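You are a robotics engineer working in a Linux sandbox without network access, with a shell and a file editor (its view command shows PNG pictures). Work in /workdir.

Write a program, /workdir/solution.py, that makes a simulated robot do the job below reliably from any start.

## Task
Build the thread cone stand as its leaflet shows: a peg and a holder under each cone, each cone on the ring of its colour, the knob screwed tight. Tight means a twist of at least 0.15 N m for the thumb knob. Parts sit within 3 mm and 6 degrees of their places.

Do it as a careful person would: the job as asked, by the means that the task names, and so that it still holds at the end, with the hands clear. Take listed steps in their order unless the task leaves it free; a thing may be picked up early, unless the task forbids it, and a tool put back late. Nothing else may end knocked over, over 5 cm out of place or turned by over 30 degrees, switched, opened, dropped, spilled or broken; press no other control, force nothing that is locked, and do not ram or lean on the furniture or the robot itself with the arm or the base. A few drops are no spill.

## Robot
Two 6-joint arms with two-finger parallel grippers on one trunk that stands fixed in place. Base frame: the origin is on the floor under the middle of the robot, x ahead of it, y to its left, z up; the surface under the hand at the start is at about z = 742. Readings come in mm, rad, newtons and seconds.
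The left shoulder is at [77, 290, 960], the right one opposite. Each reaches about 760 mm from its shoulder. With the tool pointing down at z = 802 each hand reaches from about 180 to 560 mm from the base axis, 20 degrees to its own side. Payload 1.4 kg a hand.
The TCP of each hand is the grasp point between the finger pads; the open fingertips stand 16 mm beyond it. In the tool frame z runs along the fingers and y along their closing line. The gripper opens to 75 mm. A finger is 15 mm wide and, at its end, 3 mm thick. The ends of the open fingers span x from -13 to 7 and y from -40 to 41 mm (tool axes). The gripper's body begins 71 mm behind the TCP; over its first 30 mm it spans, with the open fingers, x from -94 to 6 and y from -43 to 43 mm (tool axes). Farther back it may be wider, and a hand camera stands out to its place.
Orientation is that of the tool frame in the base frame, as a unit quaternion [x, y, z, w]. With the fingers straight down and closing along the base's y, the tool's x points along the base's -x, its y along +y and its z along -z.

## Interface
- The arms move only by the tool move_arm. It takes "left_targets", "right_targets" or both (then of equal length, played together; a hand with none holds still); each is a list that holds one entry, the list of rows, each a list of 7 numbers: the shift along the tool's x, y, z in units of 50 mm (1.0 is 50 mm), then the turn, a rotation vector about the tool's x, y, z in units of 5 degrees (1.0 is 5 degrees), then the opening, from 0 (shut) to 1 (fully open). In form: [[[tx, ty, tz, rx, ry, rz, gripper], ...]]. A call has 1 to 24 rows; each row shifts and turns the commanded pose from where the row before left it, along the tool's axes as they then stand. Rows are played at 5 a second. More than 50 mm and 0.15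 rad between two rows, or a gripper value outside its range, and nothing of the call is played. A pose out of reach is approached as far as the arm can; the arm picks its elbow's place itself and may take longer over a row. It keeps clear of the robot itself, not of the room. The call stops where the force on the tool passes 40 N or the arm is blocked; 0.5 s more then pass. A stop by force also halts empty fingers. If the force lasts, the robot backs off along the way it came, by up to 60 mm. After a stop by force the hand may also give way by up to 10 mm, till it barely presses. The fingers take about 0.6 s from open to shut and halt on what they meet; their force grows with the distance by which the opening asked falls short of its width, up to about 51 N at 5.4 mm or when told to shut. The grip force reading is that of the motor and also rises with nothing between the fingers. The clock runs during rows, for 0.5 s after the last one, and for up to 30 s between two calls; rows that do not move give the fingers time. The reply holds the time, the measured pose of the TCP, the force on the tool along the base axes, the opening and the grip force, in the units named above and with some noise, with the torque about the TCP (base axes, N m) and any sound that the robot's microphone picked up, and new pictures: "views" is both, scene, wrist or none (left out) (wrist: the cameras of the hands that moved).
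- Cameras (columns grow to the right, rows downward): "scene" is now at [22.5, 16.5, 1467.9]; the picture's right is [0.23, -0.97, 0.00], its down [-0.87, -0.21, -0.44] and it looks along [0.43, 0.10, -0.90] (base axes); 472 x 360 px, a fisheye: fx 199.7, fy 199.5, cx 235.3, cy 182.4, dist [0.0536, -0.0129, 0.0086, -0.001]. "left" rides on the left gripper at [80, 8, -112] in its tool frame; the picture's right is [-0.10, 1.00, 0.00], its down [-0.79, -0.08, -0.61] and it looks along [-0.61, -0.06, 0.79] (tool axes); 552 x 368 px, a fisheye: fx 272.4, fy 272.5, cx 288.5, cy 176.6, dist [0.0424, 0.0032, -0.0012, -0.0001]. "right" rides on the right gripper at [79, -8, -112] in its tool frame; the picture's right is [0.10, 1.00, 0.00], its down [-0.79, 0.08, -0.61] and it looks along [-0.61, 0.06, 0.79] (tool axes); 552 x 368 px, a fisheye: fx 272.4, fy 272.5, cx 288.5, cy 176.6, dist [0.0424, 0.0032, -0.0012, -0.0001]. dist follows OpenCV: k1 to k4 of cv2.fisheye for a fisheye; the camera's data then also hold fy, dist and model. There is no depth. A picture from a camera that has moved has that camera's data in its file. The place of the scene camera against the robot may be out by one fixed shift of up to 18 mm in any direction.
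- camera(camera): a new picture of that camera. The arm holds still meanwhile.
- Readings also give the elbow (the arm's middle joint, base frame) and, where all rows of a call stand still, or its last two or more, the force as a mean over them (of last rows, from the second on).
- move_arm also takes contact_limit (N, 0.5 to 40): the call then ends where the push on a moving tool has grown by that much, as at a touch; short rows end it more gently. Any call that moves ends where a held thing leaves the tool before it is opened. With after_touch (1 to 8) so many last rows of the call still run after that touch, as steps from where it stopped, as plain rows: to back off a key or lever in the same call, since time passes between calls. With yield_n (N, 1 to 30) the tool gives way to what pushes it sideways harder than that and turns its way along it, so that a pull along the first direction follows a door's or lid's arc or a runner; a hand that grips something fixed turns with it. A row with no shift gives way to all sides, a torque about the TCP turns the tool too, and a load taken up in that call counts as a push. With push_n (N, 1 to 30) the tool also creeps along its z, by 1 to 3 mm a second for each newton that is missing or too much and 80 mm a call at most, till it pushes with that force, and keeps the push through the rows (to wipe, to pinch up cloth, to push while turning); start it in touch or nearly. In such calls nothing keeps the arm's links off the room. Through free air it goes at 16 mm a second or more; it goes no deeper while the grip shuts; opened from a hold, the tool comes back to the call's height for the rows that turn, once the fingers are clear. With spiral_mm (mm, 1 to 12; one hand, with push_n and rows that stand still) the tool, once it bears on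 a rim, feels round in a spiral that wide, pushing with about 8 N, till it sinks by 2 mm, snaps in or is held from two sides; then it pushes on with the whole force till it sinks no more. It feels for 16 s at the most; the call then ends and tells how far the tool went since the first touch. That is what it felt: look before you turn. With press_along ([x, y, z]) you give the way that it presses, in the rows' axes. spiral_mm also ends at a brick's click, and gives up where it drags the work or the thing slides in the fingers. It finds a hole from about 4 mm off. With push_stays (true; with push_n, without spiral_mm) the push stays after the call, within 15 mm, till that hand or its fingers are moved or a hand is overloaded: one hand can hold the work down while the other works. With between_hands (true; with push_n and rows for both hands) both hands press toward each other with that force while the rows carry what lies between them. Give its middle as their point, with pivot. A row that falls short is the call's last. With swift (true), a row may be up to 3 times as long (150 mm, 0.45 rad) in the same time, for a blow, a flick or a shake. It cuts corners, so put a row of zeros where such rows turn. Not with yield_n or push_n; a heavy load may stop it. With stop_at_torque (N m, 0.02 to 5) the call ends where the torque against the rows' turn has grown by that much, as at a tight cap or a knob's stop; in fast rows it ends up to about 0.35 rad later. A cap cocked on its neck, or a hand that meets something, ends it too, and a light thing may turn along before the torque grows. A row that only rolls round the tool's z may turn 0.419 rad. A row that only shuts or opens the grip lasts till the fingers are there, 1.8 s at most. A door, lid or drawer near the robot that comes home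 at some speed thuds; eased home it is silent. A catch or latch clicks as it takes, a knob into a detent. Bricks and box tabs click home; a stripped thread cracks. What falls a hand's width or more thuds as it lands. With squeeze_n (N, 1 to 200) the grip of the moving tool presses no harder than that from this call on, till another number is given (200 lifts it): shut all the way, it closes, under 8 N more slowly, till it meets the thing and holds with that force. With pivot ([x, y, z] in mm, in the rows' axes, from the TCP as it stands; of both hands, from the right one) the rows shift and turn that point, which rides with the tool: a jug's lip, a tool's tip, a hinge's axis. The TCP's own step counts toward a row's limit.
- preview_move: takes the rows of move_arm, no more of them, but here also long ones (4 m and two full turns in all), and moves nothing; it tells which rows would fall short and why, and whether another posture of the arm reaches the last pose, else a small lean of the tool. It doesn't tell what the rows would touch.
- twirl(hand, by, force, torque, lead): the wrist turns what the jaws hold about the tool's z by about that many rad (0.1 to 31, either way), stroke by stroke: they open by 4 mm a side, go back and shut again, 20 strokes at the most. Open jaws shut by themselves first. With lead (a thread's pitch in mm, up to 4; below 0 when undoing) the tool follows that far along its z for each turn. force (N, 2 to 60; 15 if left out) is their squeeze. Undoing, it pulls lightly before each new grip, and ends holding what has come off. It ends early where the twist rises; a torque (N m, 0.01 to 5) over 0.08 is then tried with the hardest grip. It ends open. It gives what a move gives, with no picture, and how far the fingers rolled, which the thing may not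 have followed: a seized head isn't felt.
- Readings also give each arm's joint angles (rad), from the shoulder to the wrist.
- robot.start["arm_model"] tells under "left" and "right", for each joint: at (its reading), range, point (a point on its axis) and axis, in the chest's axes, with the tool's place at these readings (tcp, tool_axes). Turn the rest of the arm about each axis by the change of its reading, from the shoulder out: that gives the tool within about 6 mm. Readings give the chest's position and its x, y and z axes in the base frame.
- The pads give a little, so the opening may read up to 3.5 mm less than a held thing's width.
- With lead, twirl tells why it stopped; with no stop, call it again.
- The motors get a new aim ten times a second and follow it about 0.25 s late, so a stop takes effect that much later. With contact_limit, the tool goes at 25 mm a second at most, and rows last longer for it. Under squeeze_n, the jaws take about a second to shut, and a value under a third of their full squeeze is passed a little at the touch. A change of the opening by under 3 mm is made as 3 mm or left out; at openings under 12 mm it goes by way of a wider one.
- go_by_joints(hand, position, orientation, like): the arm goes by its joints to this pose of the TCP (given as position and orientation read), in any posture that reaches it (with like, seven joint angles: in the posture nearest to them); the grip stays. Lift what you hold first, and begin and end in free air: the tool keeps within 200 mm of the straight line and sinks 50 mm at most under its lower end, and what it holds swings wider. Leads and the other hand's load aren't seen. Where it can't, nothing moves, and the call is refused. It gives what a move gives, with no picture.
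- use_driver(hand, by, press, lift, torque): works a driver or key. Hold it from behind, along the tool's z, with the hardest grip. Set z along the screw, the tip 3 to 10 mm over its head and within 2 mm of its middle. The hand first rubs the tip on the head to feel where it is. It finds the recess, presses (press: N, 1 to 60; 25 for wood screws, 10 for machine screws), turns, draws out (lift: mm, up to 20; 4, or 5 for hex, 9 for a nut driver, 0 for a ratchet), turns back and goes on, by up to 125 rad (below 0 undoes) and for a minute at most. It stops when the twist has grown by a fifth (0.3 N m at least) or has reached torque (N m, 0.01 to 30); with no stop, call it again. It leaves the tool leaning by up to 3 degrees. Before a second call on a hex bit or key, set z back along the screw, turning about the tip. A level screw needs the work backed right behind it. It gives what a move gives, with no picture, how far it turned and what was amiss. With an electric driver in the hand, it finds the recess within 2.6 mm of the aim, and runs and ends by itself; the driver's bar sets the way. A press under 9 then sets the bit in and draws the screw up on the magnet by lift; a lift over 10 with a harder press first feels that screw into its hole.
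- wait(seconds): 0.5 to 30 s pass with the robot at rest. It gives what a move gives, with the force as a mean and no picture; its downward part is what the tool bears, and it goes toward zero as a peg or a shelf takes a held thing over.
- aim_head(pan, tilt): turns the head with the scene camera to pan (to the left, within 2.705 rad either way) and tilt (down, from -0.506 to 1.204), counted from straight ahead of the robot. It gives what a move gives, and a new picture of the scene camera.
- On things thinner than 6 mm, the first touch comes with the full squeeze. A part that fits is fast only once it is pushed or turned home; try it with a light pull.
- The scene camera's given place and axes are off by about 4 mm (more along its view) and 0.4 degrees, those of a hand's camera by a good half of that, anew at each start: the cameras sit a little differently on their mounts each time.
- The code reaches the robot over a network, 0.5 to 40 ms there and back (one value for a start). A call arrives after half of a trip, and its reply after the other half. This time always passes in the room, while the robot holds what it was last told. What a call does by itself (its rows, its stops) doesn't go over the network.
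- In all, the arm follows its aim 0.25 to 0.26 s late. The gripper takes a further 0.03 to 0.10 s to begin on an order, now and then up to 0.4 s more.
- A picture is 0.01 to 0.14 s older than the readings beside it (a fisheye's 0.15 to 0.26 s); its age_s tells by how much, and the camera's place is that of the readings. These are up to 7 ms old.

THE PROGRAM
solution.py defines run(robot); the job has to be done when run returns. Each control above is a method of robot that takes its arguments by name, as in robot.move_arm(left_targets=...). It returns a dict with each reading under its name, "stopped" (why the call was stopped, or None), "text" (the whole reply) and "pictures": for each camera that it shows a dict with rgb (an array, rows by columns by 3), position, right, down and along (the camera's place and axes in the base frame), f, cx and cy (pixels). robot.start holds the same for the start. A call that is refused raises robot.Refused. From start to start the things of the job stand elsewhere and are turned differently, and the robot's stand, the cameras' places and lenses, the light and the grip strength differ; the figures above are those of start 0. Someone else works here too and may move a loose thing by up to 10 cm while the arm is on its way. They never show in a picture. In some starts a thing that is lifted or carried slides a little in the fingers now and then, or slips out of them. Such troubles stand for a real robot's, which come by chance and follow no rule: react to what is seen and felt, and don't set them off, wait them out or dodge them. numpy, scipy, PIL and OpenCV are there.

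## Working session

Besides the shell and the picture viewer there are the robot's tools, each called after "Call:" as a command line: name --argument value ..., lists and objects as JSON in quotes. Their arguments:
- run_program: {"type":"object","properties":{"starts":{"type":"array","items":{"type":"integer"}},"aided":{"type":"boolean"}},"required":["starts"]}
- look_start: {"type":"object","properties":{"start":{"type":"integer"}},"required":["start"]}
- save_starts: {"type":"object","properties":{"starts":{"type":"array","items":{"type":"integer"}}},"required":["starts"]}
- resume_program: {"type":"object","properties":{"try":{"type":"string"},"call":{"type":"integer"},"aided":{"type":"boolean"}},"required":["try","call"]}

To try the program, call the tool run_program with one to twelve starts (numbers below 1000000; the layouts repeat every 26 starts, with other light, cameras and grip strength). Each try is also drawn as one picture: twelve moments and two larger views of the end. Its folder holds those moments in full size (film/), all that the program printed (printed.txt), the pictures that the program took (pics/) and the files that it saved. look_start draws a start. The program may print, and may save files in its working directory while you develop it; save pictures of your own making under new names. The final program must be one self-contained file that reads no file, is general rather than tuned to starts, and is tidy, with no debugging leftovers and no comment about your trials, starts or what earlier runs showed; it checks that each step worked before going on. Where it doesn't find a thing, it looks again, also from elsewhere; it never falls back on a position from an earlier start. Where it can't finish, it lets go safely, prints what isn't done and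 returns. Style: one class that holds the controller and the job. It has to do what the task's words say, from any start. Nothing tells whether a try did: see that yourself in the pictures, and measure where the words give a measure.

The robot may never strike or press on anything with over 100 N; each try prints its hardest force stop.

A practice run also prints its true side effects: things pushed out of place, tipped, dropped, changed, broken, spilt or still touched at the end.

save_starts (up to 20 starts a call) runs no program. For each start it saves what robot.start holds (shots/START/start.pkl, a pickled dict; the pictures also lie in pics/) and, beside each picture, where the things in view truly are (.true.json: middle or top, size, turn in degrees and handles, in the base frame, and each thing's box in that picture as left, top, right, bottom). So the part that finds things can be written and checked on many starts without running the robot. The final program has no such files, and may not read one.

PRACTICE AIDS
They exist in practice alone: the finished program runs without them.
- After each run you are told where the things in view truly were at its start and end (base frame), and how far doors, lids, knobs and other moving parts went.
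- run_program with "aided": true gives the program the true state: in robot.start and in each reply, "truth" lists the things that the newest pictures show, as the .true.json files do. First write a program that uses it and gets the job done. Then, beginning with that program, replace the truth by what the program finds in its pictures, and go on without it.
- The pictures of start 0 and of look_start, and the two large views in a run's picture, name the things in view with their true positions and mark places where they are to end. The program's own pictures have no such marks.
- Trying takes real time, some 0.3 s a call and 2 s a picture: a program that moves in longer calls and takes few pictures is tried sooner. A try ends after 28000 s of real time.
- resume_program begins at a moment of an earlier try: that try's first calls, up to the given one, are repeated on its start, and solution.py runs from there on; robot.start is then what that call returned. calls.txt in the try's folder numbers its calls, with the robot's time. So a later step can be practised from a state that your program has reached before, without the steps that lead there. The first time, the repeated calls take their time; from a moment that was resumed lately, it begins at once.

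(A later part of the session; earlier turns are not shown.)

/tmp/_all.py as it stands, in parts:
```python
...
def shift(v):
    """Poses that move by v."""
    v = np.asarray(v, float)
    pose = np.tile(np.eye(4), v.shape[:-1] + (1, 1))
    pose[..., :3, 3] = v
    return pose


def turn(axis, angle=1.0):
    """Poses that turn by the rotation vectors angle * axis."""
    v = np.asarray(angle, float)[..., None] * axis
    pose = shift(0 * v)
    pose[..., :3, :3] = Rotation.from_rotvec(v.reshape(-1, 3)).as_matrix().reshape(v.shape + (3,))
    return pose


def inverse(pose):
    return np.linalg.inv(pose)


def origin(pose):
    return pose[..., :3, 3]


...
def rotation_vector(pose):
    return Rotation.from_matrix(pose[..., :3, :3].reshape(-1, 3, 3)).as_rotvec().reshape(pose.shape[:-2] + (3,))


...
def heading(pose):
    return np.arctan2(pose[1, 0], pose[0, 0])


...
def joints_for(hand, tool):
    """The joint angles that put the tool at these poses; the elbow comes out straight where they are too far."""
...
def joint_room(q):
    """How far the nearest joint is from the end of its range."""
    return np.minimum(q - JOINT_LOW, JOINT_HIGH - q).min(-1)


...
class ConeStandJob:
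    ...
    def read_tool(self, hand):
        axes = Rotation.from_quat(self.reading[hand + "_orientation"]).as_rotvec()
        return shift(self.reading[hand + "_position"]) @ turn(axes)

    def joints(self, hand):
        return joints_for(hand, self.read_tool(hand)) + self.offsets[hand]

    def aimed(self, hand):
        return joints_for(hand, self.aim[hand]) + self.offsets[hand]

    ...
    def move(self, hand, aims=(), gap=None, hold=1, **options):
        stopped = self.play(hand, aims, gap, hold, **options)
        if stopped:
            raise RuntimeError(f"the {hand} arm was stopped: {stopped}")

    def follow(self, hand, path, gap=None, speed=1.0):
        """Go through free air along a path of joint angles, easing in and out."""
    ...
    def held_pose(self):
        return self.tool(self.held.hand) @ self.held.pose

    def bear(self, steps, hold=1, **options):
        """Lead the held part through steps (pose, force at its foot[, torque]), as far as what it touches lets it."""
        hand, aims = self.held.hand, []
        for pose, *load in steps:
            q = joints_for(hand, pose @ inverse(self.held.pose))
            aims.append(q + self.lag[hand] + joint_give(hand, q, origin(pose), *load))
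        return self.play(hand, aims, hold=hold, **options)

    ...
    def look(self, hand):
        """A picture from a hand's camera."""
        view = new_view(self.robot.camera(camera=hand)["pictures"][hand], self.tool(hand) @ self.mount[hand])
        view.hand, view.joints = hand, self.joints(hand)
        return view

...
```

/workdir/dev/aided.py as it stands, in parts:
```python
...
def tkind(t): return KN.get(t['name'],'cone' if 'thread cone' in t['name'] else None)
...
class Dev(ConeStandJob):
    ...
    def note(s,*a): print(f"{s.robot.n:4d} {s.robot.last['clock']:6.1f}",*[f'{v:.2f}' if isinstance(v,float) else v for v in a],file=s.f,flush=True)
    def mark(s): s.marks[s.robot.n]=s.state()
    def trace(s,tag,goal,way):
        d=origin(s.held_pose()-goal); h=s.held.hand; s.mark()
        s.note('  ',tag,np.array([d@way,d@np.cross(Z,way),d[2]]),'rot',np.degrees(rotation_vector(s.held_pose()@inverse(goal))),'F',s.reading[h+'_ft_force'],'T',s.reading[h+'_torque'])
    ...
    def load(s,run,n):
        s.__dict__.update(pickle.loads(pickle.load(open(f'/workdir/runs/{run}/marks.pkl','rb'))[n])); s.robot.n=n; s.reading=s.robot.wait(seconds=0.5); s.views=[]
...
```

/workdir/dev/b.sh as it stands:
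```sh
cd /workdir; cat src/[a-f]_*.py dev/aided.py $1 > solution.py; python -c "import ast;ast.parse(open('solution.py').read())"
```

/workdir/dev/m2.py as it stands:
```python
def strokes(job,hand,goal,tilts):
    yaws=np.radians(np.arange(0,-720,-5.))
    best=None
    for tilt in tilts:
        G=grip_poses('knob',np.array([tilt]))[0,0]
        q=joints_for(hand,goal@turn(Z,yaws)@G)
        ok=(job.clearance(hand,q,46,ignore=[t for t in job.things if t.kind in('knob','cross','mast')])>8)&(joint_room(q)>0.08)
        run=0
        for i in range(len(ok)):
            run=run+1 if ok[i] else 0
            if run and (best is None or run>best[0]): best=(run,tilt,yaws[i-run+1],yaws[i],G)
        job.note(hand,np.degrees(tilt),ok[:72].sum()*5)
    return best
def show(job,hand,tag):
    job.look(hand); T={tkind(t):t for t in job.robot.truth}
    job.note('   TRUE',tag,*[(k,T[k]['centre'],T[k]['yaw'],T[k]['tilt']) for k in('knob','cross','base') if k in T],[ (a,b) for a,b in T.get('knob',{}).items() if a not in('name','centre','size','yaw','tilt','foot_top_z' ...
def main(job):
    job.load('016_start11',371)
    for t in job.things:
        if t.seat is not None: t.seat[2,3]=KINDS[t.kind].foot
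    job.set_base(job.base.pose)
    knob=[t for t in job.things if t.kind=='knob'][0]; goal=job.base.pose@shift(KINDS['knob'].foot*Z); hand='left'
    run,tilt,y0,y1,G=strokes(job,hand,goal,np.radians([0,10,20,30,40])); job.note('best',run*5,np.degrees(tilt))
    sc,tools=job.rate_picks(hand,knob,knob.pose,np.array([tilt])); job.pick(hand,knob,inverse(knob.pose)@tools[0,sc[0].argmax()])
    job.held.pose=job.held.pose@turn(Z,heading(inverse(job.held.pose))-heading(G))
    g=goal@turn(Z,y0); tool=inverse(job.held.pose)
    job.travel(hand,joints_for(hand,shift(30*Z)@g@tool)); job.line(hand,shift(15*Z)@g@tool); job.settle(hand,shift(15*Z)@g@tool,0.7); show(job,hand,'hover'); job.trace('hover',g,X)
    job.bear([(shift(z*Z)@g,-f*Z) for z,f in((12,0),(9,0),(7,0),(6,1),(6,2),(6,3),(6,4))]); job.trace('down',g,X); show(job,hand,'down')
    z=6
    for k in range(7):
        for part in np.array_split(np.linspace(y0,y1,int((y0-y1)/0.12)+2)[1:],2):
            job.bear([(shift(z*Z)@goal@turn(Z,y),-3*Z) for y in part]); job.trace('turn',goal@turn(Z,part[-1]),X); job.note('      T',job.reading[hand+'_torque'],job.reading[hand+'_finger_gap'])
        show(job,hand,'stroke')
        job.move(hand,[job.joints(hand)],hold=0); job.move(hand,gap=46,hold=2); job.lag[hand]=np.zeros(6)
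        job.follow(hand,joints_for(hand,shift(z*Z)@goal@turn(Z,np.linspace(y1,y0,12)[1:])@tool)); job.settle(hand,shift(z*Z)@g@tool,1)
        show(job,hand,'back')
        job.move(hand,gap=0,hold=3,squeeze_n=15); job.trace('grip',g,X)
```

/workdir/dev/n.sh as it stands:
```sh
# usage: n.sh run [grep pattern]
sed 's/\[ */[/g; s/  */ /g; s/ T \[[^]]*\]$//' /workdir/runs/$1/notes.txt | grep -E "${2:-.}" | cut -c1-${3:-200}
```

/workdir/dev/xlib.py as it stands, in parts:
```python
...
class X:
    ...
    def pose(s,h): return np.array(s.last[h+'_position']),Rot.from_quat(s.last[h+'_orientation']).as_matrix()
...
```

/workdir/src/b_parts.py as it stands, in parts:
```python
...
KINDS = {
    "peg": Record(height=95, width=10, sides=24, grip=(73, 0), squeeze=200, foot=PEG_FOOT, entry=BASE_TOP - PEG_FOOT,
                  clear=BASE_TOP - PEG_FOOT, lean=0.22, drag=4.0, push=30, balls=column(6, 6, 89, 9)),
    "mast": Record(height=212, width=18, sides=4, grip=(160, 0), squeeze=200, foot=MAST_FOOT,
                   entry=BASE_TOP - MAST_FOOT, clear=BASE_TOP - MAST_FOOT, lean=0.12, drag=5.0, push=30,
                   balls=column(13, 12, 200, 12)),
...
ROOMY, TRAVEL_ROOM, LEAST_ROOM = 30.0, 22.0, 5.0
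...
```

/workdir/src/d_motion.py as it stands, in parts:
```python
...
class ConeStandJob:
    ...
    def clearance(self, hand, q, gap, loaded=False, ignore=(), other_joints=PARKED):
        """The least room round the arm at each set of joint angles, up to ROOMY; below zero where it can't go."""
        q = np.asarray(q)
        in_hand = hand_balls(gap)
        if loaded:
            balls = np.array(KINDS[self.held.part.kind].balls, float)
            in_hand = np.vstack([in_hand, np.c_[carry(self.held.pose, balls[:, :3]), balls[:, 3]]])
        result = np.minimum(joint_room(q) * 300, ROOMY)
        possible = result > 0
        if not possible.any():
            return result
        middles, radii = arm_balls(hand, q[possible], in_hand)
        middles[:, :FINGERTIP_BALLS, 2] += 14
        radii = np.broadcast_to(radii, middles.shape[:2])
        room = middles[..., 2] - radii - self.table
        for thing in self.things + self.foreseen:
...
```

Call:
resume_program --try "016_start11" --call 371 --aided true

```text
start 11: the program ran to its end; ended at 656 s after 12 calls; force stops 0; side effects: cs knob is still touched; picture: runs/018_start11/film.png
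truly, at the start (base frame, mm): cone stand base middle [361.0, 4.0, 753.0], turned -100.0 degrees; spool peg middle [479.0, 349.0, 793.0], turned -93.0 degrees; cone holder middle [199.0, -25.0, 754.0], turned -135.0 degrees; red thread cone middle [414.0, -310.0, 797.0], turned -95.0 degrees; spool peg middle [477.0, 299.0, 793.0], turned -93.0 degrees; cone holder middle [378.0, 456.0, 754.0], turned 133.0 degrees; yellow thread cone middle [419.0, -182.0, 797.0], turned -81.0 degrees; spool peg middle [475.0, 249.0, 793.0], turned -93.0 degrees; cone holder middle [508.0, -90.0, 754.0], turned -33.0 degrees; green thread cone middle [326.0, -207.0, 797.0], turned -96.0 degrees; spool peg middle [473.0, 199.0, 793.0], turned -93.0 degrees; cone holder middle [253.0, 391.0, 754.0], turned -140.0 degrees; blue thread cone middle [516.0, -307.0, 797.0], turned -15.0 degrees; square mast middle [470.0, 149.0, 852.0], turned -93.0 degrees; thread guide cross middle [205.0, -199.0, 749.0], turned -7.0 degrees; thumb knob middle [388.0, 278.0, 749.0], turned 45.0 degrees
truly, at the end (base frame, mm): cone stand base middle [361.0, 4.0, 753.0], turned -100.0 degrees; red thread cone middle [318.0, 63.0, 823.0], turned -9.0 degrees; yellow thread cone middle [299.0, -37.0, 823.0], turned -55.0 degrees; green thread cone middle [402.0, -56.0, 823.0], turned -129.0 degrees; spool peg middle [422.0, 48.0, 795.0], turned -153.0 degrees; cone holder middle [417.0, 25.0, 786.0], turned 80.0 degrees; blue thread cone middle [430.0, 61.0, 838.0], turned 46.0 degrees; square mast middle [361.0, 4.0, 854.0], turned -100.0 degrees; thread guide cross middle [360.0, 4.0, 942.0], turned 170.0 degrees; thumb knob middle [361.0, 9.0, 982.0], turned 79.0 degrees; peg holder middle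 [474.0, 246.0, 753.0], turned -92.0 degrees; cone stand leaflet middle [708.0, -5.0, 872.0], turned -91.0 degrees
```

```bash
cd /workdir && sh dev/n.sh 018_start11 . 230
```

```text
 372 633.5 left 0.00 40
 372 633.5 left 10.00 165
 372 633.5 left 20.00 165
 372 633.5 left 30.00 165
 372 633.5 left 40.00 165
 372 633.5 best 165 10.00
 378 649.1 at grip [0.3 0.1 -1.3]
 379 650.4 gap 28.50 54.60
 381 652.4 hold err [-0.9 -0.5 -0.2] tilt 1 0.58 gap 28.50 
 382 655.2 TEXT ['left hand out of reach, approached as far as the arm can: row 11 (row 11: joint 4 at its end (1 is at the shoulder); short by 9.0 mm and 0.017 rad)']
 383 656.1 TEXT ['left hand out of reach, approached as far as the arm can: row 2 (row 2: joint 4 at its end (1 is at the shoulder); short by 6.0 mm and 0.0 rad)']
 383 656.1 Traceback (most recent call last):
 File "solution.py", line 985, in run
 try: main(job)
 ~~~~^^^^^
 File "solution.py", line 1014, in main
 job.travel(hand,joints_for(hand,shift(30*Z)@g@tool)); job.line(hand,shift(15*Z)@g@tool); job.settle(hand,shift(15*Z)@g@tool,0.7); show(job,hand,'hover'); job.trace('hover',g,X)
 ~~~~~~~~~~^^^^^^^^^^^^^^^^^^^^^^^^^^^^^^^^^^^^^^^^^^
 File "solution.py", line 464, in travel
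 self.follow(hand, self.route(hand, goal, gap), gap)
 ~~~~~~~~~~~^^^^^^^^^^^^^^^^^^^^^^^^^^^^^^^^^^^^^^^^
 File "solution.py", line 458, in follow
 raise RuntimeError(f"the {hand} arm could not get where it was sent")
RuntimeError: the left arm could not get where it was sent
```

```bash
cd /workdir && python - <<'E'
p='src/d_motion.py'; s=open(p).read()
s=s.replace("result = np.minimum(joint_room(q) * 300, ROOMY)","result = np.minimum(joint_room(q - self.offsets[hand]) * 300, ROOMY)")
open(p,'w').write(s)
p='dev/m2.py'; s=open(p).read()
s=s.replace("q=joints_for(hand,goal@turn(Z,yaws)@G)","q=joints_for(hand,shift(25*Z)@goal@turn(Z,yaws)@G)")
s=s.replace("np.radians([0,10,20,30,40])","np.radians([20])")
open(p,'w').write(s)
E
sh dev/b.sh dev/m2.py
```

```text
(no output)
```

Call:
resume_program --try "016_start11" --call 371 --aided true

```text
start 11: the program ran to its end; ended at 770 s after 76 calls; force stops 0; side effects: cs knob is still touched; picture: runs/019_start11/film.png
truly, at the start (base frame, mm): cone stand base middle [361.0, 4.0, 753.0], turned -100.0 degrees; spool peg middle [479.0, 349.0, 793.0], turned -93.0 degrees; cone holder middle [199.0, -25.0, 754.0], turned -135.0 degrees; red thread cone middle [414.0, -310.0, 797.0], turned -95.0 degrees; spool peg middle [477.0, 299.0, 793.0], turned -93.0 degrees; cone holder middle [378.0, 456.0, 754.0], turned 133.0 degrees; yellow thread cone middle [419.0, -182.0, 797.0], turned -81.0 degrees; spool peg middle [475.0, 249.0, 793.0], turned -93.0 degrees; cone holder middle [508.0, -90.0, 754.0], turned -33.0 degrees; green thread cone middle [326.0, -207.0, 797.0], turned -96.0 degrees; spool peg middle [473.0, 199.0, 793.0], turned -93.0 degrees; cone holder middle [253.0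, 391.0, 754.0], turned -140.0 degrees; blue thread cone middle [516.0, -307.0, 797.0], turned -15.0 degrees; square mast middle [470.0, 149.0, 852.0], turned -93.0 degrees; thread guide cross middle [205.0, -199.0, 749.0], turned -7.0 degrees; thumb knob middle [388.0, 278.0, 749.0], turned 45.0 degrees
truly, at the end (base frame, mm): cone stand base middle [361.0, 4.0, 753.0], turned -100.0 degrees; red thread cone middle [318.0, 63.0, 823.0], turned -9.0 degrees; yellow thread cone middle [299.0, -37.0, 823.0], turned -55.0 degrees; spool peg middle [300.0, -38.0, 796.0], turned -142.0 degrees; cone holder middle [300.0, -38.0, 780.0], turned -85.0 degrees; green thread cone middle [402.0, -56.0, 823.0], turned -129.0 degrees; blue thread cone middle [428.0, 62.0, 838.0], turned 42.0 degrees; square mast middle [360.0, 4.0, 854.0], turned -101.0 degrees; thread guide cross middle [360.0, 4.0, 942.0], turned 169.0 degrees; thumb knob middle [360.0, 4.0, 964.0], turned 175.0 degrees; peg holder middle [474.0, 246.0, 753.0], turned -92.0 degrees; cone stand leaflet middle [708.0, -5.0, 872.0], turned -91.0 degrees
```

```bash
cd /workdir && sh dev/n.sh 019_start11 . 230
```

```text
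 372 633.5 left 20.00 145
 372 633.5 best 145 20.00
 380 650.8 at grip [0.1 0.4 -0.4]
 381 652.1 gap 28.50 53.80
 383 654.1 hold err [-0.6 -0.7 0.3] tilt 0 0.45 gap 28.50 
 387 660.3 TRUE hover ('knob', [359.0, 4.0, 973.0], 70.0, 1) ('cross', [360.0, 4.0, 942.0], 170.0, 0) ('base', [361.0, 4.0, 753.0], -100.0, 0) []
 387 660.3 hover [-0.4 -0.6 15.1] rot [0. -0.3 -0.1] F [1.4, -1.8, 0.6]
 388 662.5 down [0.4 -1.5 10.1] rot [-0.4 -0.6 0. ] F [0.9, -1.6, 5.9]
 389 662.5 TRUE down ('knob', [359.0, 3.0, 969.0], 70.0, 0) ('cross', [361.0, 4.0, 942.0], 170.0, 0) ('base', [361.0, 4.0, 753.0], -100.0, 0) []
 390 665.5 turn [0.8 -2. 10.4] rot [-0.4 -0.7 0.3] F [-0.3, 0.1, 3.2]
 390 665.5 T [0.0, -0.03, 0.01] 28.50
 391 668.2 turn [-1.4 0.3 7. ] rot [0. 0.1 0.4] F [-2.2, 1.7, 0.7]
 391 668.2 T [-0.01, 0.04, 0.05] 28.50
 392 668.2 TRUE stroke ('knob', [359.0, 4.0, 966.0], -70.0, 1) ('cross', [359.0, 4.0, 942.0], 169.0, 1) ('base', [361.0, 4.0, 753.0], -100.0, 0) []
 396 675.1 TRUE back ('knob', [361.0, 4.0, 966.0], -70.0, 0) ('cross', [361.0, 4.0, 942.0], 169.0, 0) ('base', [361.0, 4.0, 753.0], -100.0, 0) []
 397 677.5 grip [0.7 0.1 5. ] rot [-0.1 -0.3 0.2] F [0.3, 0.0, 0.0]
 398 680.4 turn [0.4 -1.3 4.3] rot [0.2 -0.1 0.4] F [-1.0, 0.3, 2.8]
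 398 680.4 T [-0.06, -0.02, 0.06] 29.60
 399 683.2 turn [0.7 -0.9 3.9] rot [0.4 0.2 0.4] F [-4.1, 3.4, 0.3]
 399 683.2 T [-0.03, -0.08, 0.06] 29.60
 400 683.2 TRUE stroke ('knob', [361.0, 2.0, 966.0], 151.0, 0) ('cross', [361.0, 3.0, 942.0], 168.0, 0) ('base', [361.0, 4.0, 753.0], -100.0, 0) []
 404 690.1 TRUE back ('knob', [361.0, 4.0, 966.0], 151.0, 0) ('cross', [361.0, 4.0, 942.0], 168.0, 0) ('base', [361.0, 4.0, 753.0], -100.0, 0) []
 405 692.5 grip [0.3 -0. 5.2] rot [-0.3 -0.2 0.1] F [1.9, -1.4, 1.3]
 406 695.4 turn [0.2 -1.6 4.5] rot [0.5 0. 0.5] F [-1.1, 1.1, 1.5]
 406 695.4 T [-0.05, -0.04, 0.04] 29.20
 407 698.1 turn [0.2 -1.2 4.1] rot [0.4 0.1 0.6] F [-0.6, 1.7, 0.6]
 407 698.1 T [-0.05, -0.02, 0.05] 29.20
 408 698.1 TRUE stroke ('knob', [360.0, 2.0, 965.0], 11.0, 1) ('cross', [360.0, 2.0, 942.0], 168.0, 1) ('base', [361.0, 4.0, 753.0], -100.0, 0) []
 412 705.0 TRUE back ('knob', [361.0, 4.0, 965.0], 12.0, 0) ('cross', [361.0, 4.0, 942.0], 169.0, 0) ('base', [361.0, 4.0, 753.0], -100.0, 0) []
 413 707.8 grip [0.1 -0.9 5. ] rot [-0.3 -0.3 0.2] F [1.5, -0.5, 1.0]
 414 710.8 turn [-0.1 -0. 4.3] rot [0. -0. 0.3] F [3.3, -4.0, 4.0]
 414 710.8 T [-0.03, 0.06, 0.08] 29.20
 415 713.5 turn [-0.4 0.7 3.9] rot [0.2 -0.1 0.7] F [-1.8, 2.1, 2.3]
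 415 713.5 T [0.0, 0.01, 0.04] 29.20
 416 713.5 TRUE stroke ('knob', [359.0, 3.0, 965.0], -128.0, 0) ('cross', [360.0, 3.0, 942.0], 168.0, 0) ('base', [361.0, 4.0, 753.0], -100.0, 0) []
 422 722.3 TRUE back ('knob', [361.0, 4.0, 965.0], -127.0, 0) ('cross', [361.0, 4.0, 942.0], 169.0, 0) ('base', [361.0, 4.0, 753.0], -100.0, 0) []
 423 724.7 grip [-0.5 -0.4 7. ] rot [0.2 0. 0. ] F [0.6, 0.1, 0.8]
 424 727.6 turn [0.1 0.4 6.4] rot [0.4 -0.2 0.7] F [1.0, -0.8, 5.2]
 424 727.6 T [0.01, -0.02, 0.01] 29.20
 425 730.4 turn [0.2 -1.1 5.9] rot [0.1 -0.1 0.3] F [-4.1, 3.0, -0.2]
 425 730.4 T [-0.05, -0.07, 0.07] 29.20
 426 730.4 TRUE stroke ('knob', [361.0, 2.0, 965.0], 93.0, 0) ('cross', [361.0, 3.0, 942.0], 168.0, 0) ('base', [361.0, 4.0, 753.0], -100.0, 0) []
 430 737.2 TRUE back ('knob', [361.0, 4.0, 965.0], 93.0, 0) ('cross', [361.0, 4.0, 942.0], 169.0, 0) ('base', [361.0, 4.0, 753.0], -100.0, 0) []
 431 739.6 grip [-0.8 -0.4 5.1] rot [-0.2 0. 0.3] F [-1.2, 0.8, -0.1]
 432 742.6 turn [-0.9 -0.5 4.2] rot [0.5 -0.3 0.6] F [-2.1, 1.6, 1.4]
 432 742.6 T [-0.02, 0.0, 0.05] 29.20
 433 745.4 turn [-0.3 -0.7 3.8] rot [0.5 -0.2 0.3] F [-4.8, 3.4, -0.6]
 433 745.4 T [-0.07, -0.06, 0.04] 29.20
 434 745.4 TRUE stroke ('knob', [360.0, 2.0, 964.0], -47.0, 1) ('cross', [360.0, 2.0, 942.0], 169.0, 1) ('base', [361.0, 4.0, 753.0], -100.0, 0) []
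 438 752.6 TRUE back ('knob', [361.0, 4.0, 964.0], -46.0, 0) ('cross', [361.0, 4.0, 942.0], 169.0, 0) ('base', [361.0, 4.0, 753.0], -100.0, 0) []
 439 755.0 grip [-0.8 -0.4 3.5] rot [-0.1 -0.2 0.5] F [-2.3, 2.1, -0.3]
 440 758.0 turn [0.5 -0. 3. ] rot [0.4 0.2 0.3] F [1.0, -1.8, 4.3]
 440 758.0 T [0.0, -0.02, 0.08] 29.20
 441 760.7 turn [0.6 0.3 2.5] rot [0. -0.1 0.6] F [0.6, -0.5, 2.6]
 441 760.7 T [0.0, -0.02, 0.05] 29.20
 442 760.7 TRUE stroke ('knob', [360.0, 2.0, 964.0], 174.0, 0) ('cross', [360.0, 3.0, 942.0], 168.0, 0) ('base', [361.0, 4.0, 753.0], -100.0, 0) []
 446 768.0 TRUE back ('knob', [361.0, 4.0, 964.0], 175.0, 0) ('cross', [360.0, 4.0, 942.0], 169.0, 0) ('base', [361.0, 4.0, 753.0], -100.0, 0) []
 447 770.4 grip [-0.5 -1.3 4.8] rot [-0.1 -0.3 0.6] F [0.8, -0.9, 0.2]
```

```bash
cd /workdir && tail -3 runs/019_start11/calls.txt | cut -c1-200; python - <<'E'
s=open('/workdir/dev/m2.py').read()
s=s[:s.index('def main')]+'''def main(job):
    job.load('019_start11',447)
    knob=job.held.part; goal=job.base.pose@shift(KINDS['knob'].foot*Z); hand='left'
    run,tilt,y0,y1,G=strokes(job,hand,goal,np.radians([20]))
    g=goal@turn(Z,y0); tool=inverse(job.held.pose); z=4
    for k in range(13):
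        z=max(4-0.35*k,0.5)
        for part in np.array_split(np.linspace(y0,y1,int((y0-y1)/0.13)+2)[1:],2):
            job.bear([(shift(z*Z)@goal@turn(Z,y),-3*Z) for y in part]); job.trace('turn',goal@turn(Z,part[-1]),X); job.note('      Tz',job.reading[hand+'_torque'][2],job.reading[hand+'_finger_gap'])
        show(job,hand,'stroke')
        job.move(hand,[job.joints(hand)],46,hold=2); job.lag[hand]=np.zeros(6)
        job.follow(hand,joints_for(hand,shift(z*Z)@goal@turn(Z,np.linspace(y1,y0,12)[1:])@tool))
        job.move(hand,gap=0,hold=1,squeeze_n=10); job.mark()
'''
open('/workdir/dev/m3.py','w').write(s)
E
sh dev/b.sh dev/m3.py
```

```text
445 768.0 s move_arm
446 768.0 s camera
447 770.4 s move_arm
```

Call:
resume_program --try "019_start11" --call 447 --aided true

```text
start 11: the program ran to its end; ended at 948 s after 79 calls; force stops 0; side effects: cs knob is still touched; picture: runs/020_start11/film.png
truly, at the start (base frame, mm): cone stand base middle [361.0, 4.0, 753.0], turned -100.0 degrees; spool peg middle [479.0, 349.0, 793.0], turned -93.0 degrees; cone holder middle [199.0, -25.0, 754.0], turned -135.0 degrees; red thread cone middle [414.0, -310.0, 797.0], turned -95.0 degrees; spool peg middle [477.0, 299.0, 793.0], turned -93.0 degrees; cone holder middle [378.0, 456.0, 754.0], turned 133.0 degrees; yellow thread cone middle [419.0, -182.0, 797.0], turned -81.0 degrees; spool peg middle [475.0, 249.0, 793.0], turned -93.0 degrees; cone holder middle [508.0, -90.0, 754.0], turned -33.0 degrees; green thread cone middle [326.0, -207.0, 797.0], turned -96.0 degrees; spool peg middle [473.0, 199.0, 793.0], turned -93.0 degrees; cone holder middle [253.0, 391.0, 754.0], turned -140.0 degrees; blue thread cone middle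 [516.0, -307.0, 797.0], turned -15.0 degrees; square mast middle [470.0, 149.0, 852.0], turned -93.0 degrees; thread guide cross middle [205.0, -199.0, 749.0], turned -7.0 degrees; thumb knob middle [388.0, 278.0, 749.0], turned 45.0 degrees
truly, at the end (base frame, mm): cone stand base middle [361.0, 4.0, 753.0], turned -100.0 degrees; red thread cone middle [318.0, 63.0, 823.0], turned -10.0 degrees; yellow thread cone middle [299.0, -37.0, 823.0], turned -55.0 degrees; green thread cone middle [402.0, -56.0, 823.0], turned -129.0 degrees; cone holder middle [415.0, 25.0, 786.0], turned 51.0 degrees; blue thread cone middle [427.0, 62.0, 838.0], turned 40.0 degrees; square mast middle [360.0, 5.0, 854.0], turned -101.0 degrees; thread guide cross middle [360.0, 7.0, 942.0], turned 169.0 degrees; thumb knob middle [360.0, 7.0, 960.0], turned -31.0 degrees; peg holder middle [474.0, 246.0, 753.0], turned -92.0 degrees; cone stand leaflet middle [708.0, -5.0, 872.0], turned -91.0 degrees
```

```bash
cd /workdir && sh dev/n.sh 020_start11 . 230 | sed "s/[(),']//g"
```

```text
 448 772.8 left 20.00 145
 449 775.5 turn [-1.2 -0.8 3.9] rot [0.4 -0.3 0.1] F [0.9 -1.5 4.9]
 449 775.5 Tz 0.06 29.60
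 450 778.1 turn [-0.7 1. 3.6] rot [0.1 -0.3 0.2] F [-1.7 1.2 2.0]
 450 778.1 Tz 0.04 29.60
 451 778.1 TRUE stroke knob [359.0 3.0 963.0] 34.0 1 cross [359.0 3.0 942.0] 168.0 1 base [361.0 4.0 753.0] -100.0 0 []
 455 789.4 turn [0.1 -0.5 2.1] rot [0.2 -0. 0.2] F [-2.0 0.1 1.4]
 455 789.4 Tz 0.02 29.20
 456 792.0 turn [-0. -0. 2.1] rot [0.2 -0.1 0. ] F [-1.6 0.7 0.7]
 456 792.0 Tz 0.04 29.20
 457 792.0 TRUE stroke knob [360.0 3.0 963.0] -106.0 0 cross [360.0 3.0 942.0] 168.0 0 base [361.0 4.0 753.0] -100.0 0 []
 461 803.3 turn [-0.6 -2. 2.4] rot [0.5 -0.1 0.5] F [1.0 -1.4 4.0]
 461 803.3 Tz 0.04 29.20
 462 805.8 turn [-0.6 -0.1 2.3] rot [0.3 -0.1 0.5] F [-3.0 2.4 0.6]
 462 805.8 Tz 0.02 29.20
 463 805.8 TRUE stroke knob [360.0 4.0 963.0] 114.0 0 cross [360.0 4.0 942.0] 168.0 0 base [361.0 4.0 753.0] -100.0 0 []
 467 816.6 turn [0.2 -0. 1.9] rot [0.1 -0.1 0.1] F [-1.4 1.2 2.7]
 467 816.6 Tz 0.03 29.60
 468 819.1 turn [-0.4 0.6 2. ] rot [-0.3 -0.2 0.2] F [-1.7 1.3 1.8]
 468 819.1 Tz 0.05 29.60
 469 819.1 TRUE stroke knob [359.0 4.0 962.0] -26.0 0 cross [360.0 4.0 942.0] 168.0 0 base [361.0 4.0 753.0] -100.0 0 []
 473 829.9 turn [-0. -0.1 2.3] rot [0.3 -0.2 0.1] F [0.5 -0.7 3.9]
 473 829.9 Tz 0.06 29.20
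 474 832.5 turn [0.2 0.5 1.8] rot [-0. -0.3 0.5] F [-2.4 1.5 1.4]
 474 832.5 Tz -0.02 29.20
 475 832.5 TRUE stroke knob [360.0 4.0 962.0] -166.0 0 cross [360.0 4.0 942.0] 168.0 0 base [361.0 4.0 753.0] -100.0 0 []
 479 843.8 turn [1.5 -1.2 2. ] rot [0.5 -0.1 0.8] F [0.9 -1.0 3.7]
 479 843.8 Tz 0.03 29.20
 480 846.4 turn [0.9 -1.1 1.4] rot [0.3 -0.2 0.2] F [-0.8 1.7 1.3]
 480 846.4 Tz 0.05 29.20
 481 846.4 TRUE stroke knob [361.0 2.0 961.0] 54.0 0 cross [361.0 3.0 942.0] 168.0 0 base [361.0 4.0 753.0] -100.0 0 []
 485 857.2 turn [0.2 -1.7 0.8] rot [0.1 -0.1 0.3] F [4.6 -3.9 5.6]
 485 857.2 Tz 0.05 29.20
 486 859.7 turn [0.4 -0.1 0.1] rot [-0. 0.1 0.2] F [-5.5 4.0 -0.4]
 486 859.7 Tz 0.08 29.20
 487 859.7 TRUE stroke knob [361.0 4.0 961.0] -86.0 0 cross [361.0 4.0 942.0] 168.0 0 base [361.0 4.0 753.0] -100.0 0 []
 491 870.5 turn [0.8 -0.7 1.4] rot [0.3 -0.6 0.4] F [0.2 -0.4 3.8]
 491 870.5 Tz 0.03 29.20
 492 873.0 turn [-0. -1. 1.2] rot [-0.1 -0.4 0.4] F [-1.9 1.2 1.1]
 492 873.0 Tz 0.02 29.20
 493 873.0 TRUE stroke knob [360.0 4.0 961.0] 134.0 0 cross [360.0 4.0 942.0] 168.0 0 base [361.0 4.0 753.0] -100.0 0 []
 497 883.6 turn [0.4 -1.4 1.1] rot [-0. -0.3 0.5] F [0.2 -0.6 3.8]
 497 883.6 Tz 0.04 29.20
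 498 886.2 turn [-0.6 -0.7 0.6] rot [-0.1 -0.1 0.5] F [-4.9 3.0 0.7]
 498 886.2 Tz 0.06 29.20
 499 886.2 TRUE stroke knob [359.0 4.0 960.0] -5.0 0 cross [360.0 4.0 942.0] 168.0 0 base [361.0 4.0 753.0] -100.0 0 []
 503 897.0 turn [-1.2 1. -2.2] rot [0.8 0.7 1.1] F [-0.4 -1.2 1.2]
 503 897.0 Tz 0.13 29.60
 504 899.5 turn [0.4 0.4 -3.9] rot [1.2 0.5 0.9] F [-0.4 0.2 1.4]
 504 899.5 Tz 0.13 29.60
 505 899.5 TRUE stroke knob [361.0 4.0 960.0] -26.0 0 cross [361.0 5.0 942.0] 168.0 0 base [361.0 4.0 753.0] -100.0 0 []
 509 910.4 turn [-0.4 -0.7 -0.9] rot [0.4 0.1 1.5] F [0.3 0.5 2.8]
 509 910.4 Tz 0.21 29.20
 510 912.9 turn [-0.5 0.4 -2.7] rot [0.4 0.4 0.9] F [-3.4 2.6 -0.3]
 510 912.9 Tz 0.07 29.20
 511 912.9 TRUE stroke knob [361.0 5.0 960.0] -31.0 0 cross [361.0 5.0 942.0] 168.0 0 base [361.0 4.0 753.0] -100.0 0 []
 515 923.7 turn [-1.6 0.6 -0.9] rot [0.5 0.7 1.8] F [1.4 -0.5 2.7]
 515 923.7 Tz 0.26 29.20
 516 926.3 turn [0.5 1.3 -2.3] rot [1.1 0.1 1.4] F [-0.8 0.1 1.8]
 516 926.3 Tz 0.22 29.20
 517 926.3 TRUE stroke knob [361.0 4.0 960.0] -32.0 0 cross [361.0 5.0 942.0] 167.0 0 base [361.0 4.0 753.0] -100.0 0 []
 521 937.6 turn [-0.1 -0.1 -0.7] rot [0.2 0.6 2. ] F [0.5 -1.0 2.8]
 521 937.6 Tz 0.28 29.20
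 522 940.1 turn [0.3 -0.6 -1.5] rot [0.3 0.2 1.2] F [3.7 -4.5 5.5]
 522 940.1 Tz 0.26 29.20
 523 940.1 TRUE stroke knob [361.0 5.0 960.0] -33.0 0 cross [361.0 5.0 942.0] 167.0 0 base [361.0 4.0 753.0] -100.0 0 []
```

```bash
cd /workdir && tail -1 runs/020_start11/calls.txt; python - <<'E'
s=open('/workdir/dev/m2.py').read()
s=s[:s.index('def main')]+'''def main(job):
    job.load('020_start11',526)
    hand='left'; job.move(hand,gap=0,hold=3,squeeze_n=200)
    P=job.held_pose(); job.lag[hand]=job.aimed(hand)-job.joints(hand); q0=job.joints(hand)
    for k in range(16):
        now=job.held_pose(); yaw=heading(inverse(P)@now); tq=0.06*(k+1)
        job.bear([(P@turn(Z,yaw),-3*Z,-tq*Z)],hold=4)
        dq=job.aimed(hand)-job.joints(hand)-job.lag[hand]
        job.look(hand); T={tkind(t):t for t in job.robot.truth}
        job.note(round(tq,2),'Tz',job.reading[hand+'_torque'][2],'yaw',np.degrees(heading(inverse(P)@job.held_pose())),'wind',np.degrees(rotation_vector(job.aim[hand]@inverse(job.read_tool(hand)))),origin(job.held_pose()-P),[T[k]['yaw'] for k in('knob','cross','base') if k in T])
'''
open('/workdir/dev/m3.py','w').write(s)
E
sh dev/b.sh dev/m3.py
```

```text
526 948.0 s move_arm
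```

Call:
resume_program --try "020_start11" --call 526 --aided true

```text
start 11: the program ran to its end; ended at 976 s after 34 calls; force stops 0; side effects: cs knob is still touched; picture: runs/021_start11/film.png
truly, at the start (base frame, mm): cone stand base middle [361.0, 4.0, 753.0], turned -100.0 degrees; spool peg middle [479.0, 349.0, 793.0], turned -93.0 degrees; cone holder middle [199.0, -25.0, 754.0], turned -135.0 degrees; red thread cone middle [414.0, -310.0, 797.0], turned -95.0 degrees; spool peg middle [477.0, 299.0, 793.0], turned -93.0 degrees; cone holder middle [378.0, 456.0, 754.0], turned 133.0 degrees; yellow thread cone middle [419.0, -182.0, 797.0], turned -81.0 degrees; spool peg middle [475.0, 249.0, 793.0], turned -93.0 degrees; cone holder middle [508.0, -90.0, 754.0], turned -33.0 degrees; green thread cone middle [326.0, -207.0, 797.0], turned -96.0 degrees; spool peg middle [473.0, 199.0, 793.0], turned -93.0 degrees; cone holder middle [253.0, 391.0, 754.0], turned -140.0 degrees; blue thread cone middle [516.0, -307.0, 797.0], turned -15.0 degrees; square mast middle [470.0, 149.0, 852.0], turned -93.0 degrees; thread guide cross middle [205.0, -199.0, 749.0], turned -7.0 degrees; thumb knob middle [388.0, 278.0, 749.0], turned 45.0 degrees
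truly, at the end (base frame, mm): cone stand base middle [361.0, 4.0, 753.0], turned -100.0 degrees; red thread cone middle [318.0, 63.0, 823.0], turned -10.0 degrees; yellow thread cone middle [299.0, -37.0, 823.0], turned -55.0 degrees; spool peg middle [300.0, -38.0, 796.0], turned -142.0 degrees; cone holder middle [300.0, -38.0, 780.0], turned -85.0 degrees; green thread cone middle [402.0, -56.0, 823.0], turned -129.0 degrees; blue thread cone middle [427.0, 62.0, 838.0], turned 40.0 degrees; square mast middle [360.0, 5.0, 854.0], turned -101.0 degrees; thread guide cross middle [360.0, 7.0, 942.0], turned 169.0 degrees; thumb knob middle [360.0, 7.0, 960.0], turned -31.0 degrees; peg holder middle [474.0, 246.0, 753.0], turned -92.0 degrees; cone stand leaflet middle [708.0, -5.0, 872.0], turned -91.0 degrees
```

```bash
cd /workdir; sh dev/n.sh 021_start11 . 230 | sed "s/[(),']//g"
```

```text
 530 951.7 0.06 Tz 0.00 yaw 0.03 wind [1.8 1.2 -0.8] [0.1 -0.3 -0.4] [-31.0 169.0 -100.0]
 532 953.4 0.12 Tz 0.02 yaw 0.04 wind [1.7 1.3 -0.8] [0.2 -0.2 -0.4] [-31.0 169.0 -100.0]
 534 954.9 0.18 Tz -0.02 yaw 0.04 wind [1.7 1.3 -0.8] [0.2 -0.1 -0.4] [-31.0 169.0 -100.0]
 536 956.5 0.24 Tz 0.01 yaw 0.04 wind [1.7 1.3 -0.8] [0.2 -0.1 -0.4] [-31.0 169.0 -100.0]
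 538 958.1 0.30 Tz 0.01 yaw 0.04 wind [1.7 1.3 -0.8] [0.2 -0.1 -0.4] [-31.0 169.0 -100.0]
 540 959.7 0.36 Tz 0.02 yaw 0.04 wind [1.7 1.3 -0.8] [0.2 -0.1 -0.4] [-31.0 169.0 -100.0]
 542 961.3 0.42 Tz -0.02 yaw 0.04 wind [1.7 1.3 -0.8] [0.2 -0.1 -0.4] [-31.0 169.0 -100.0]
 544 962.9 0.48 Tz 0.00 yaw 0.04 wind [1.7 1.3 -0.8] [0.2 -0.1 -0.4] [-31.0 169.0 -100.0]
 546 964.5 0.54 Tz -0.01 yaw 0.04 wind [1.7 1.3 -0.8] [0.2 -0.1 -0.4] [-31.0 169.0 -100.0]
 548 966.1 0.60 Tz -0.01 yaw 0.04 wind [1.7 1.3 -0.8] [0.2 -0.1 -0.4] [-31.0 169.0 -100.0]
 550 967.7 0.66 Tz 0.00 yaw 0.04 wind [1.7 1.3 -0.8] [0.2 -0.1 -0.4] [-31.0 169.0 -100.0]
 552 969.2 0.72 Tz -0.02 yaw 0.04 wind [1.7 1.3 -0.8] [0.2 -0.1 -0.4] [-31.0 169.0 -100.0]
 554 970.8 0.78 Tz 0.00 yaw 0.04 wind [1.7 1.3 -0.8] [0.2 -0.1 -0.4] [-31.0 169.0 -100.0]
 556 972.4 0.84 Tz -0.02 yaw 0.04 wind [1.7 1.3 -0.8] [0.2 -0.1 -0.4] [-31.0 169.0 -100.0]
 558 974.0 0.90 Tz 0.00 yaw 0.04 wind [1.7 1.3 -0.8] [0.2 -0.1 -0.4] [-31.0 169.0 -100.0]
 560 975.6 0.96 Tz -0.03 yaw 0.04 wind [1.7 1.3 -0.8] [0.2 -0.1 -0.4] [-31.0 169.0 -100.0]
```

```bash
cd /workdir && sed -i 's/-tq\*Z/-1000*tq*Z/' dev/m3.py && sh dev/b.sh dev/m3.py
```

```text
(no output)
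```

Call:
resume_program --try "020_start11" --call 526 --aided true

```text
start 11: the program ran to its end; ended at 976 s after 34 calls; force stops 0; side effects: cs knob is still touched; picture: runs/022_start11/film.png
truly, at the start (base frame, mm): cone stand base middle [361.0, 4.0, 753.0], turned -100.0 degrees; spool peg middle [479.0, 349.0, 793.0], turned -93.0 degrees; cone holder middle [199.0, -25.0, 754.0], turned -135.0 degrees; red thread cone middle [414.0, -310.0, 797.0], turned -95.0 degrees; spool peg middle [477.0, 299.0, 793.0], turned -93.0 degrees; cone holder middle [378.0, 456.0, 754.0], turned 133.0 degrees; yellow thread cone middle [419.0, -182.0, 797.0], turned -81.0 degrees; spool peg middle [475.0, 249.0, 793.0], turned -93.0 degrees; cone holder middle [508.0, -90.0, 754.0], turned -33.0 degrees; green thread cone middle [326.0, -207.0, 797.0], turned -96.0 degrees; spool peg middle [473.0, 199.0, 793.0], turned -93.0 degrees; cone holder middle [253.0, 391.0, 754.0], turned -140.0 degrees; blue thread cone middle [516.0, -307.0, 797.0], turned -15.0 degrees; square mast middle [470.0, 149.0, 852.0], turned -93.0 degrees; thread guide cross middle [205.0, -199.0, 749.0], turned -7.0 degrees; thumb knob middle [388.0, 278.0, 749.0], turned 45.0 degrees
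truly, at the end (base frame, mm): cone stand base middle [361.0, 4.0, 753.0], turned -100.0 degrees; red thread cone middle [318.0, 63.0, 823.0], turned -10.0 degrees; yellow thread cone middle [299.0, -37.0, 823.0], turned -55.0 degrees; spool peg middle [300.0, -38.0, 796.0], turned -142.0 degrees; green thread cone middle [402.0, -56.0, 823.0], turned -129.0 degrees; cone holder middle [415.0, 25.0, 786.0], turned 51.0 degrees; blue thread cone middle [427.0, 62.0, 838.0], turned 40.0 degrees; square mast middle [360.0, 4.0, 854.0], turned -103.0 degrees; thread guide cross middle [360.0, 5.0, 942.0], turned 167.0 degrees; thumb knob middle [360.0, 5.0, 960.0], turned -47.0 degrees; peg holder middle [474.0, 246.0, 753.0], turned -92.0 degrees; cone stand leaflet middle [708.0, -5.0, 872.0], turned -91.0 degrees
```

```bash
cd /workdir; sh dev/n.sh 022_start11 . 230 | sed "s/[(),']//g"
```

```text
 530 951.7 0.06 Tz 0.03 yaw -0.20 wind [1.8 1.4 -0.9] [-0.1 -0.3 -0.4] [-32.0 169.0 -100.0]
 532 953.3 0.12 Tz 0.07 yaw -0.54 wind [1.8 1.5 -1.1] [-0.2 -0.7 -0.4] [-32.0 168.0 -100.0]
 534 954.9 0.18 Tz 0.09 yaw -0.99 wind [1.6 1.7 -1.4] [-0.7 -1.3 -0.5] [-32.0 168.0 -100.0]
 536 956.5 0.24 Tz 0.13 yaw -1.36 wind [1.8 1.7 -1.8] [-0.6 -1.3 -0.5] [-33.0 168.0 -100.0]
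 538 958.1 0.30 Tz 0.22 yaw -1.70 wind [1.9 1.7 -2.2] [-0.5 -1.4 -0.5] [-33.0 168.0 -100.0]
 540 959.7 0.36 Tz 0.24 yaw -2.05 wind [1.8 1.8 -2.5] [-0.7 -1.6 -0.5] [-33.0 167.0 -100.0]
 542 961.2 0.42 Tz 0.27 yaw -2.53 wind [1.9 1.9 -2.8] [-0.9 -2. -0.5] [-34.0 167.0 -100.0]
 544 962.8 0.48 Tz 0.28 yaw -3.34 wind [2. 1.9 -2.8] [-0.9 -2. -0.5] [-34.0 167.0 -100.0]
 546 964.4 0.54 Tz 0.33 yaw -4.40 wind [2.1 2.1 -2.9] [-1.1 -2. -0.5] [-36.0 167.0 -100.0]
 548 966.0 0.60 Tz 0.36 yaw -5.37 wind [2.2 2.2 -3.3] [-1.1 -2.1 -0.5] [-37.0 167.0 -100.0]
 550 967.6 0.66 Tz 0.33 yaw -6.65 wind [2.3 2.3 -3.4] [-1.5 -1.9 -0.4] [-38.0 167.0 -100.0]
 552 969.2 0.72 Tz 0.39 yaw -8.03 wind [2.2 2.2 -3.6] [-1.3 -2.2 -0.5] [-39.0 167.0 -100.0]
 554 970.8 0.78 Tz 0.41 yaw -9.79 wind [2.4 2.2 -3.6] [-1.2 -2.3 -0.5] [-41.0 167.0 -100.0]
 556 972.4 0.84 Tz 0.43 yaw -11.65 wind [2.3 2.2 -3.9] [-1.2 -2.9 -0.5] [-43.0 167.0 -100.0]
 558 974.2 0.90 Tz 0.56 yaw -13.74 wind [2.4 2.4 -4. ] [-1.6 -2.6 -0.7] [-45.0 167.0 -100.0]
 560 975.7 0.96 Tz 0.45 yaw -16.06 wind [2.4 2.5 -4.2] [-1.6 -3.1 -0.5] [-47.0 167.0 -100.0]
```

```bash
cd /workdir && sh dev/n.sh 016_start3 | sed -n '16,85p' | grep -E "=====|hover|touch|drag|upright|push|eased|VERIFY|base|hold"
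```

```text
 35 63.5 ===== peg right 30.00 38.07 [473.6 -0.6 739.6] blue
 42 76.8 hold err [0.3 -0. -0.6] tilt 1 0.63 gap 8.80 
 44 79.5 base 0.39 [1.9 -1.2 0.4] [0.2 -0.3 -0.4]
 44 79.5 hold err [-0.2 3.4 2.6] tilt 0 0.49 gap 8.80 
 47 84.9 hover [-4.4 0.6 5.9] rot [-0.7 12.5 -0.2] F [-0.4, 0.1, 0.6]
 48 86.6 touch [-6.2 -1.3 -3.5] rot [-0.8 13.2 0.3] F [-2.0, 0.5, 2.7]
 49 88.6 drag [-2. -1.9 -5.4] rot [-0.5 13.2 0.2] F [-3.5, -0.5, 2.3]
 50 90.5 upright [-2.3 -0.4 -7.7] rot [0.4 0.9 0.2] F [2.4, 0.7, 4.6]
 51 92.3 push 10 [-3.9 0.1 1. ] rot [0.4 0.7 0.2] F [-0.7, 0.1, 8.3]
 52 94.0 push 15 [-7.1 -0.4 -9.5] rot [0.2 1.1 0.3] F [1.8, 0.7, 11.4]
 53 95.8 push 21 [-8.6 -0.3 -13.8] rot [0.4 0.6 0.3] F [0.0, -0.3, 19.3]
 54 97.3 push 25 [-12.7 -0.2 -18.6] rot [0.4 1.1 0.5] F [-0.3, -0.3, 24.9]
 55 98.9 push 30 [-14.5 0.9 -21.9] rot [0.4 0.6 0.5] F [-1.2, -0.3, 28.8]
 56 100.6 eased [-2.2 1. -8.7] rot [0.5 -1.8 0.1] F [-1.3, -0.8, 4.5]
 60 104.8 VERIFY peg [0.2 -0.6 -4. ] tilt 1 base [471.0, -258.0, 746.0] -102.00
 60 104.8 ===== peg right 40.00 42.66 [499.1 42.1 739.6] green
 67 115.2 hold err [-0.2 -0.2 0.1] tilt 1 0.83 gap 8.80 
 69 119.6 base 0.48 [-2.3 -0.3 -0.3] [-0.1 -0.2 0.5]
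 69 119.6 hold err [-0.5 2.6 4.2] tilt 0 0.34 gap 8.80 
 73 125.7 hover [-1.8 -0.7 5.9] rot [-0.6 12.4 -0. ] F [0.3, -0.6, -0.3]
 74 127.4 touch [-8.5 -0.3 -4.2] rot [-0.3 13.2 -0.1] F [-1.5, -0.6, 2.4]
 75 129.4 drag [-1.1 0.3 -7.1] rot [-0.4 12.5 -0.1] F [-0.6, -0.1, 2.4]
 76 131.3 upright [-1.7 -1.4 -8.6] rot [-0.6 -0. -0.4] F [6.2, 1.0, 0.3]
 77 133.1 push 10 [-4. -0.7 -0.5] rot [-0.2 0.2 -0. ] F [1.4, -0.4, 6.0]
 78 134.9 push 15 [-6.9 -0.5 -10.6] rot [-0.3 0.3 -0.1] F [4.0, 0.4, 9.9]
 79 136.6 push 21 [-10.4 0.3 -16.3] rot [-0.2 0.2 -0.1] F [3.6, -1.4, 17.4]
 80 138.2 push 25 [-13.2 0.8 -22. ] rot [0.1 0.3 -0.1] F [1.4, 0.5, 22.6]
 81 139.7 push 30 [-13.7 2. -23.3] rot [0. -0.3 -0.3] F [2.2, -0.6, 28.4]
 82 141.5 eased [-0.4 0.9 -9.8] rot [-0.8 -3.2 -0.7] F [-0.6, -2.7, 3.6]
 86 145.5 VERIFY peg [-0.4 -1.2 -4. ] tilt 2 base [471.0, -258.0, 746.0] -102.00
 86 145.5 ===== peg right 40.00 43.57 [524.7 85.7 739.6] red
 93 156.9 hold err [-0.1 -0.6 -0. ] tilt 1 0.44 gap 8.80 
 95 161.0 base 0.60 [0.4 0. -0.1] [0.3 -0.1 -0.4]
 95 161.0 hold err [0.4 3.5 5.4] tilt 0 0.21 gap 8.80 SLIP
 98 166.1 hover [-2.8 -0.5 5.8] rot [-3.7 12.1 0.2] F [-0.6, 0.0, 0.5]
 99 167.9 touch [-10.5 0.8 -4.3] rot [-4.1 13.3 -0.3] F [0.0, -1.0, 0.5]
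 100 169.9 drag [-2.5 -0. -4.3] rot [-4.1 12.6 -0.4] F [-2.4, -1.1, 2.4]
 101 171.8 upright [-3.8 -0.6 -9.3] rot [-0.6 0.9 -0.6] F [2.1, 2.3, 1.5]
 102 173.6 push 10 [-5.7 -1.1 -0.4] rot [-0.2 0.7 -0.5] F [2.6, 0.5, 5.5]
 103 175.3 push 15 [-8.6 -1.3 -6.3] rot [-0.1 0.5 -0.5] F [4.1, 0.6, 8.2]
 104 177.1 push 21 [-12.9 -0.7 -15.3] rot [-0.2 0.8 -0.3] F [6.0, 1.1, 10.1]
 105 178.6 push 25 [-15.9 -1.1 -20.3] rot [-0.2 0.7 -0.4] F [1.8, 0.2, 20.7]
 106 179.6 push 30 [-16. 0.4 -20.8] rot [0.1 0.1 -0.5] F [-1.5, -0.8, 27.9]
 107 181.3 eased [-2.3 -0.6 -9.3] rot [0.5 -2.4 -0.7] F [-0.1, -0.7, -0.7]
 112 187.1 VERIFY peg [0.9 -0.8 -4. ] tilt 2 base [471.0, -258.0, 746.0] -102.00
 112 187.1 ===== peg right 0.00 36.95 [448. -43.3 739.6] yellow
 120 199.3 hold err [0.2 0.5 -0.5] tilt 1 0.83 gap 8.60 
 122 204.2 base 0.79 [-2.1 -0.8 -0.2] [-0. 0.2 0.2]
 122 204.2 hold err [-0.1 2. 2.8] tilt 1 0.50 gap 8.60 
 124 208.6 hover [-5.3 -0.6 8.2] rot [-2.8 -13.2 -0.2] F [0.4, 0.3, -0.3]
 125 210.3 touch [-0.2 1.4 -2.9] rot [-3.1 -11.5 -0.2] F [1.8, 1.0, 2.7]
 126 212.3 drag [6.2 -0.5 -4.1] rot [-2.6 -11. -0.2] F [1.1, 1.0, 1.5]
```

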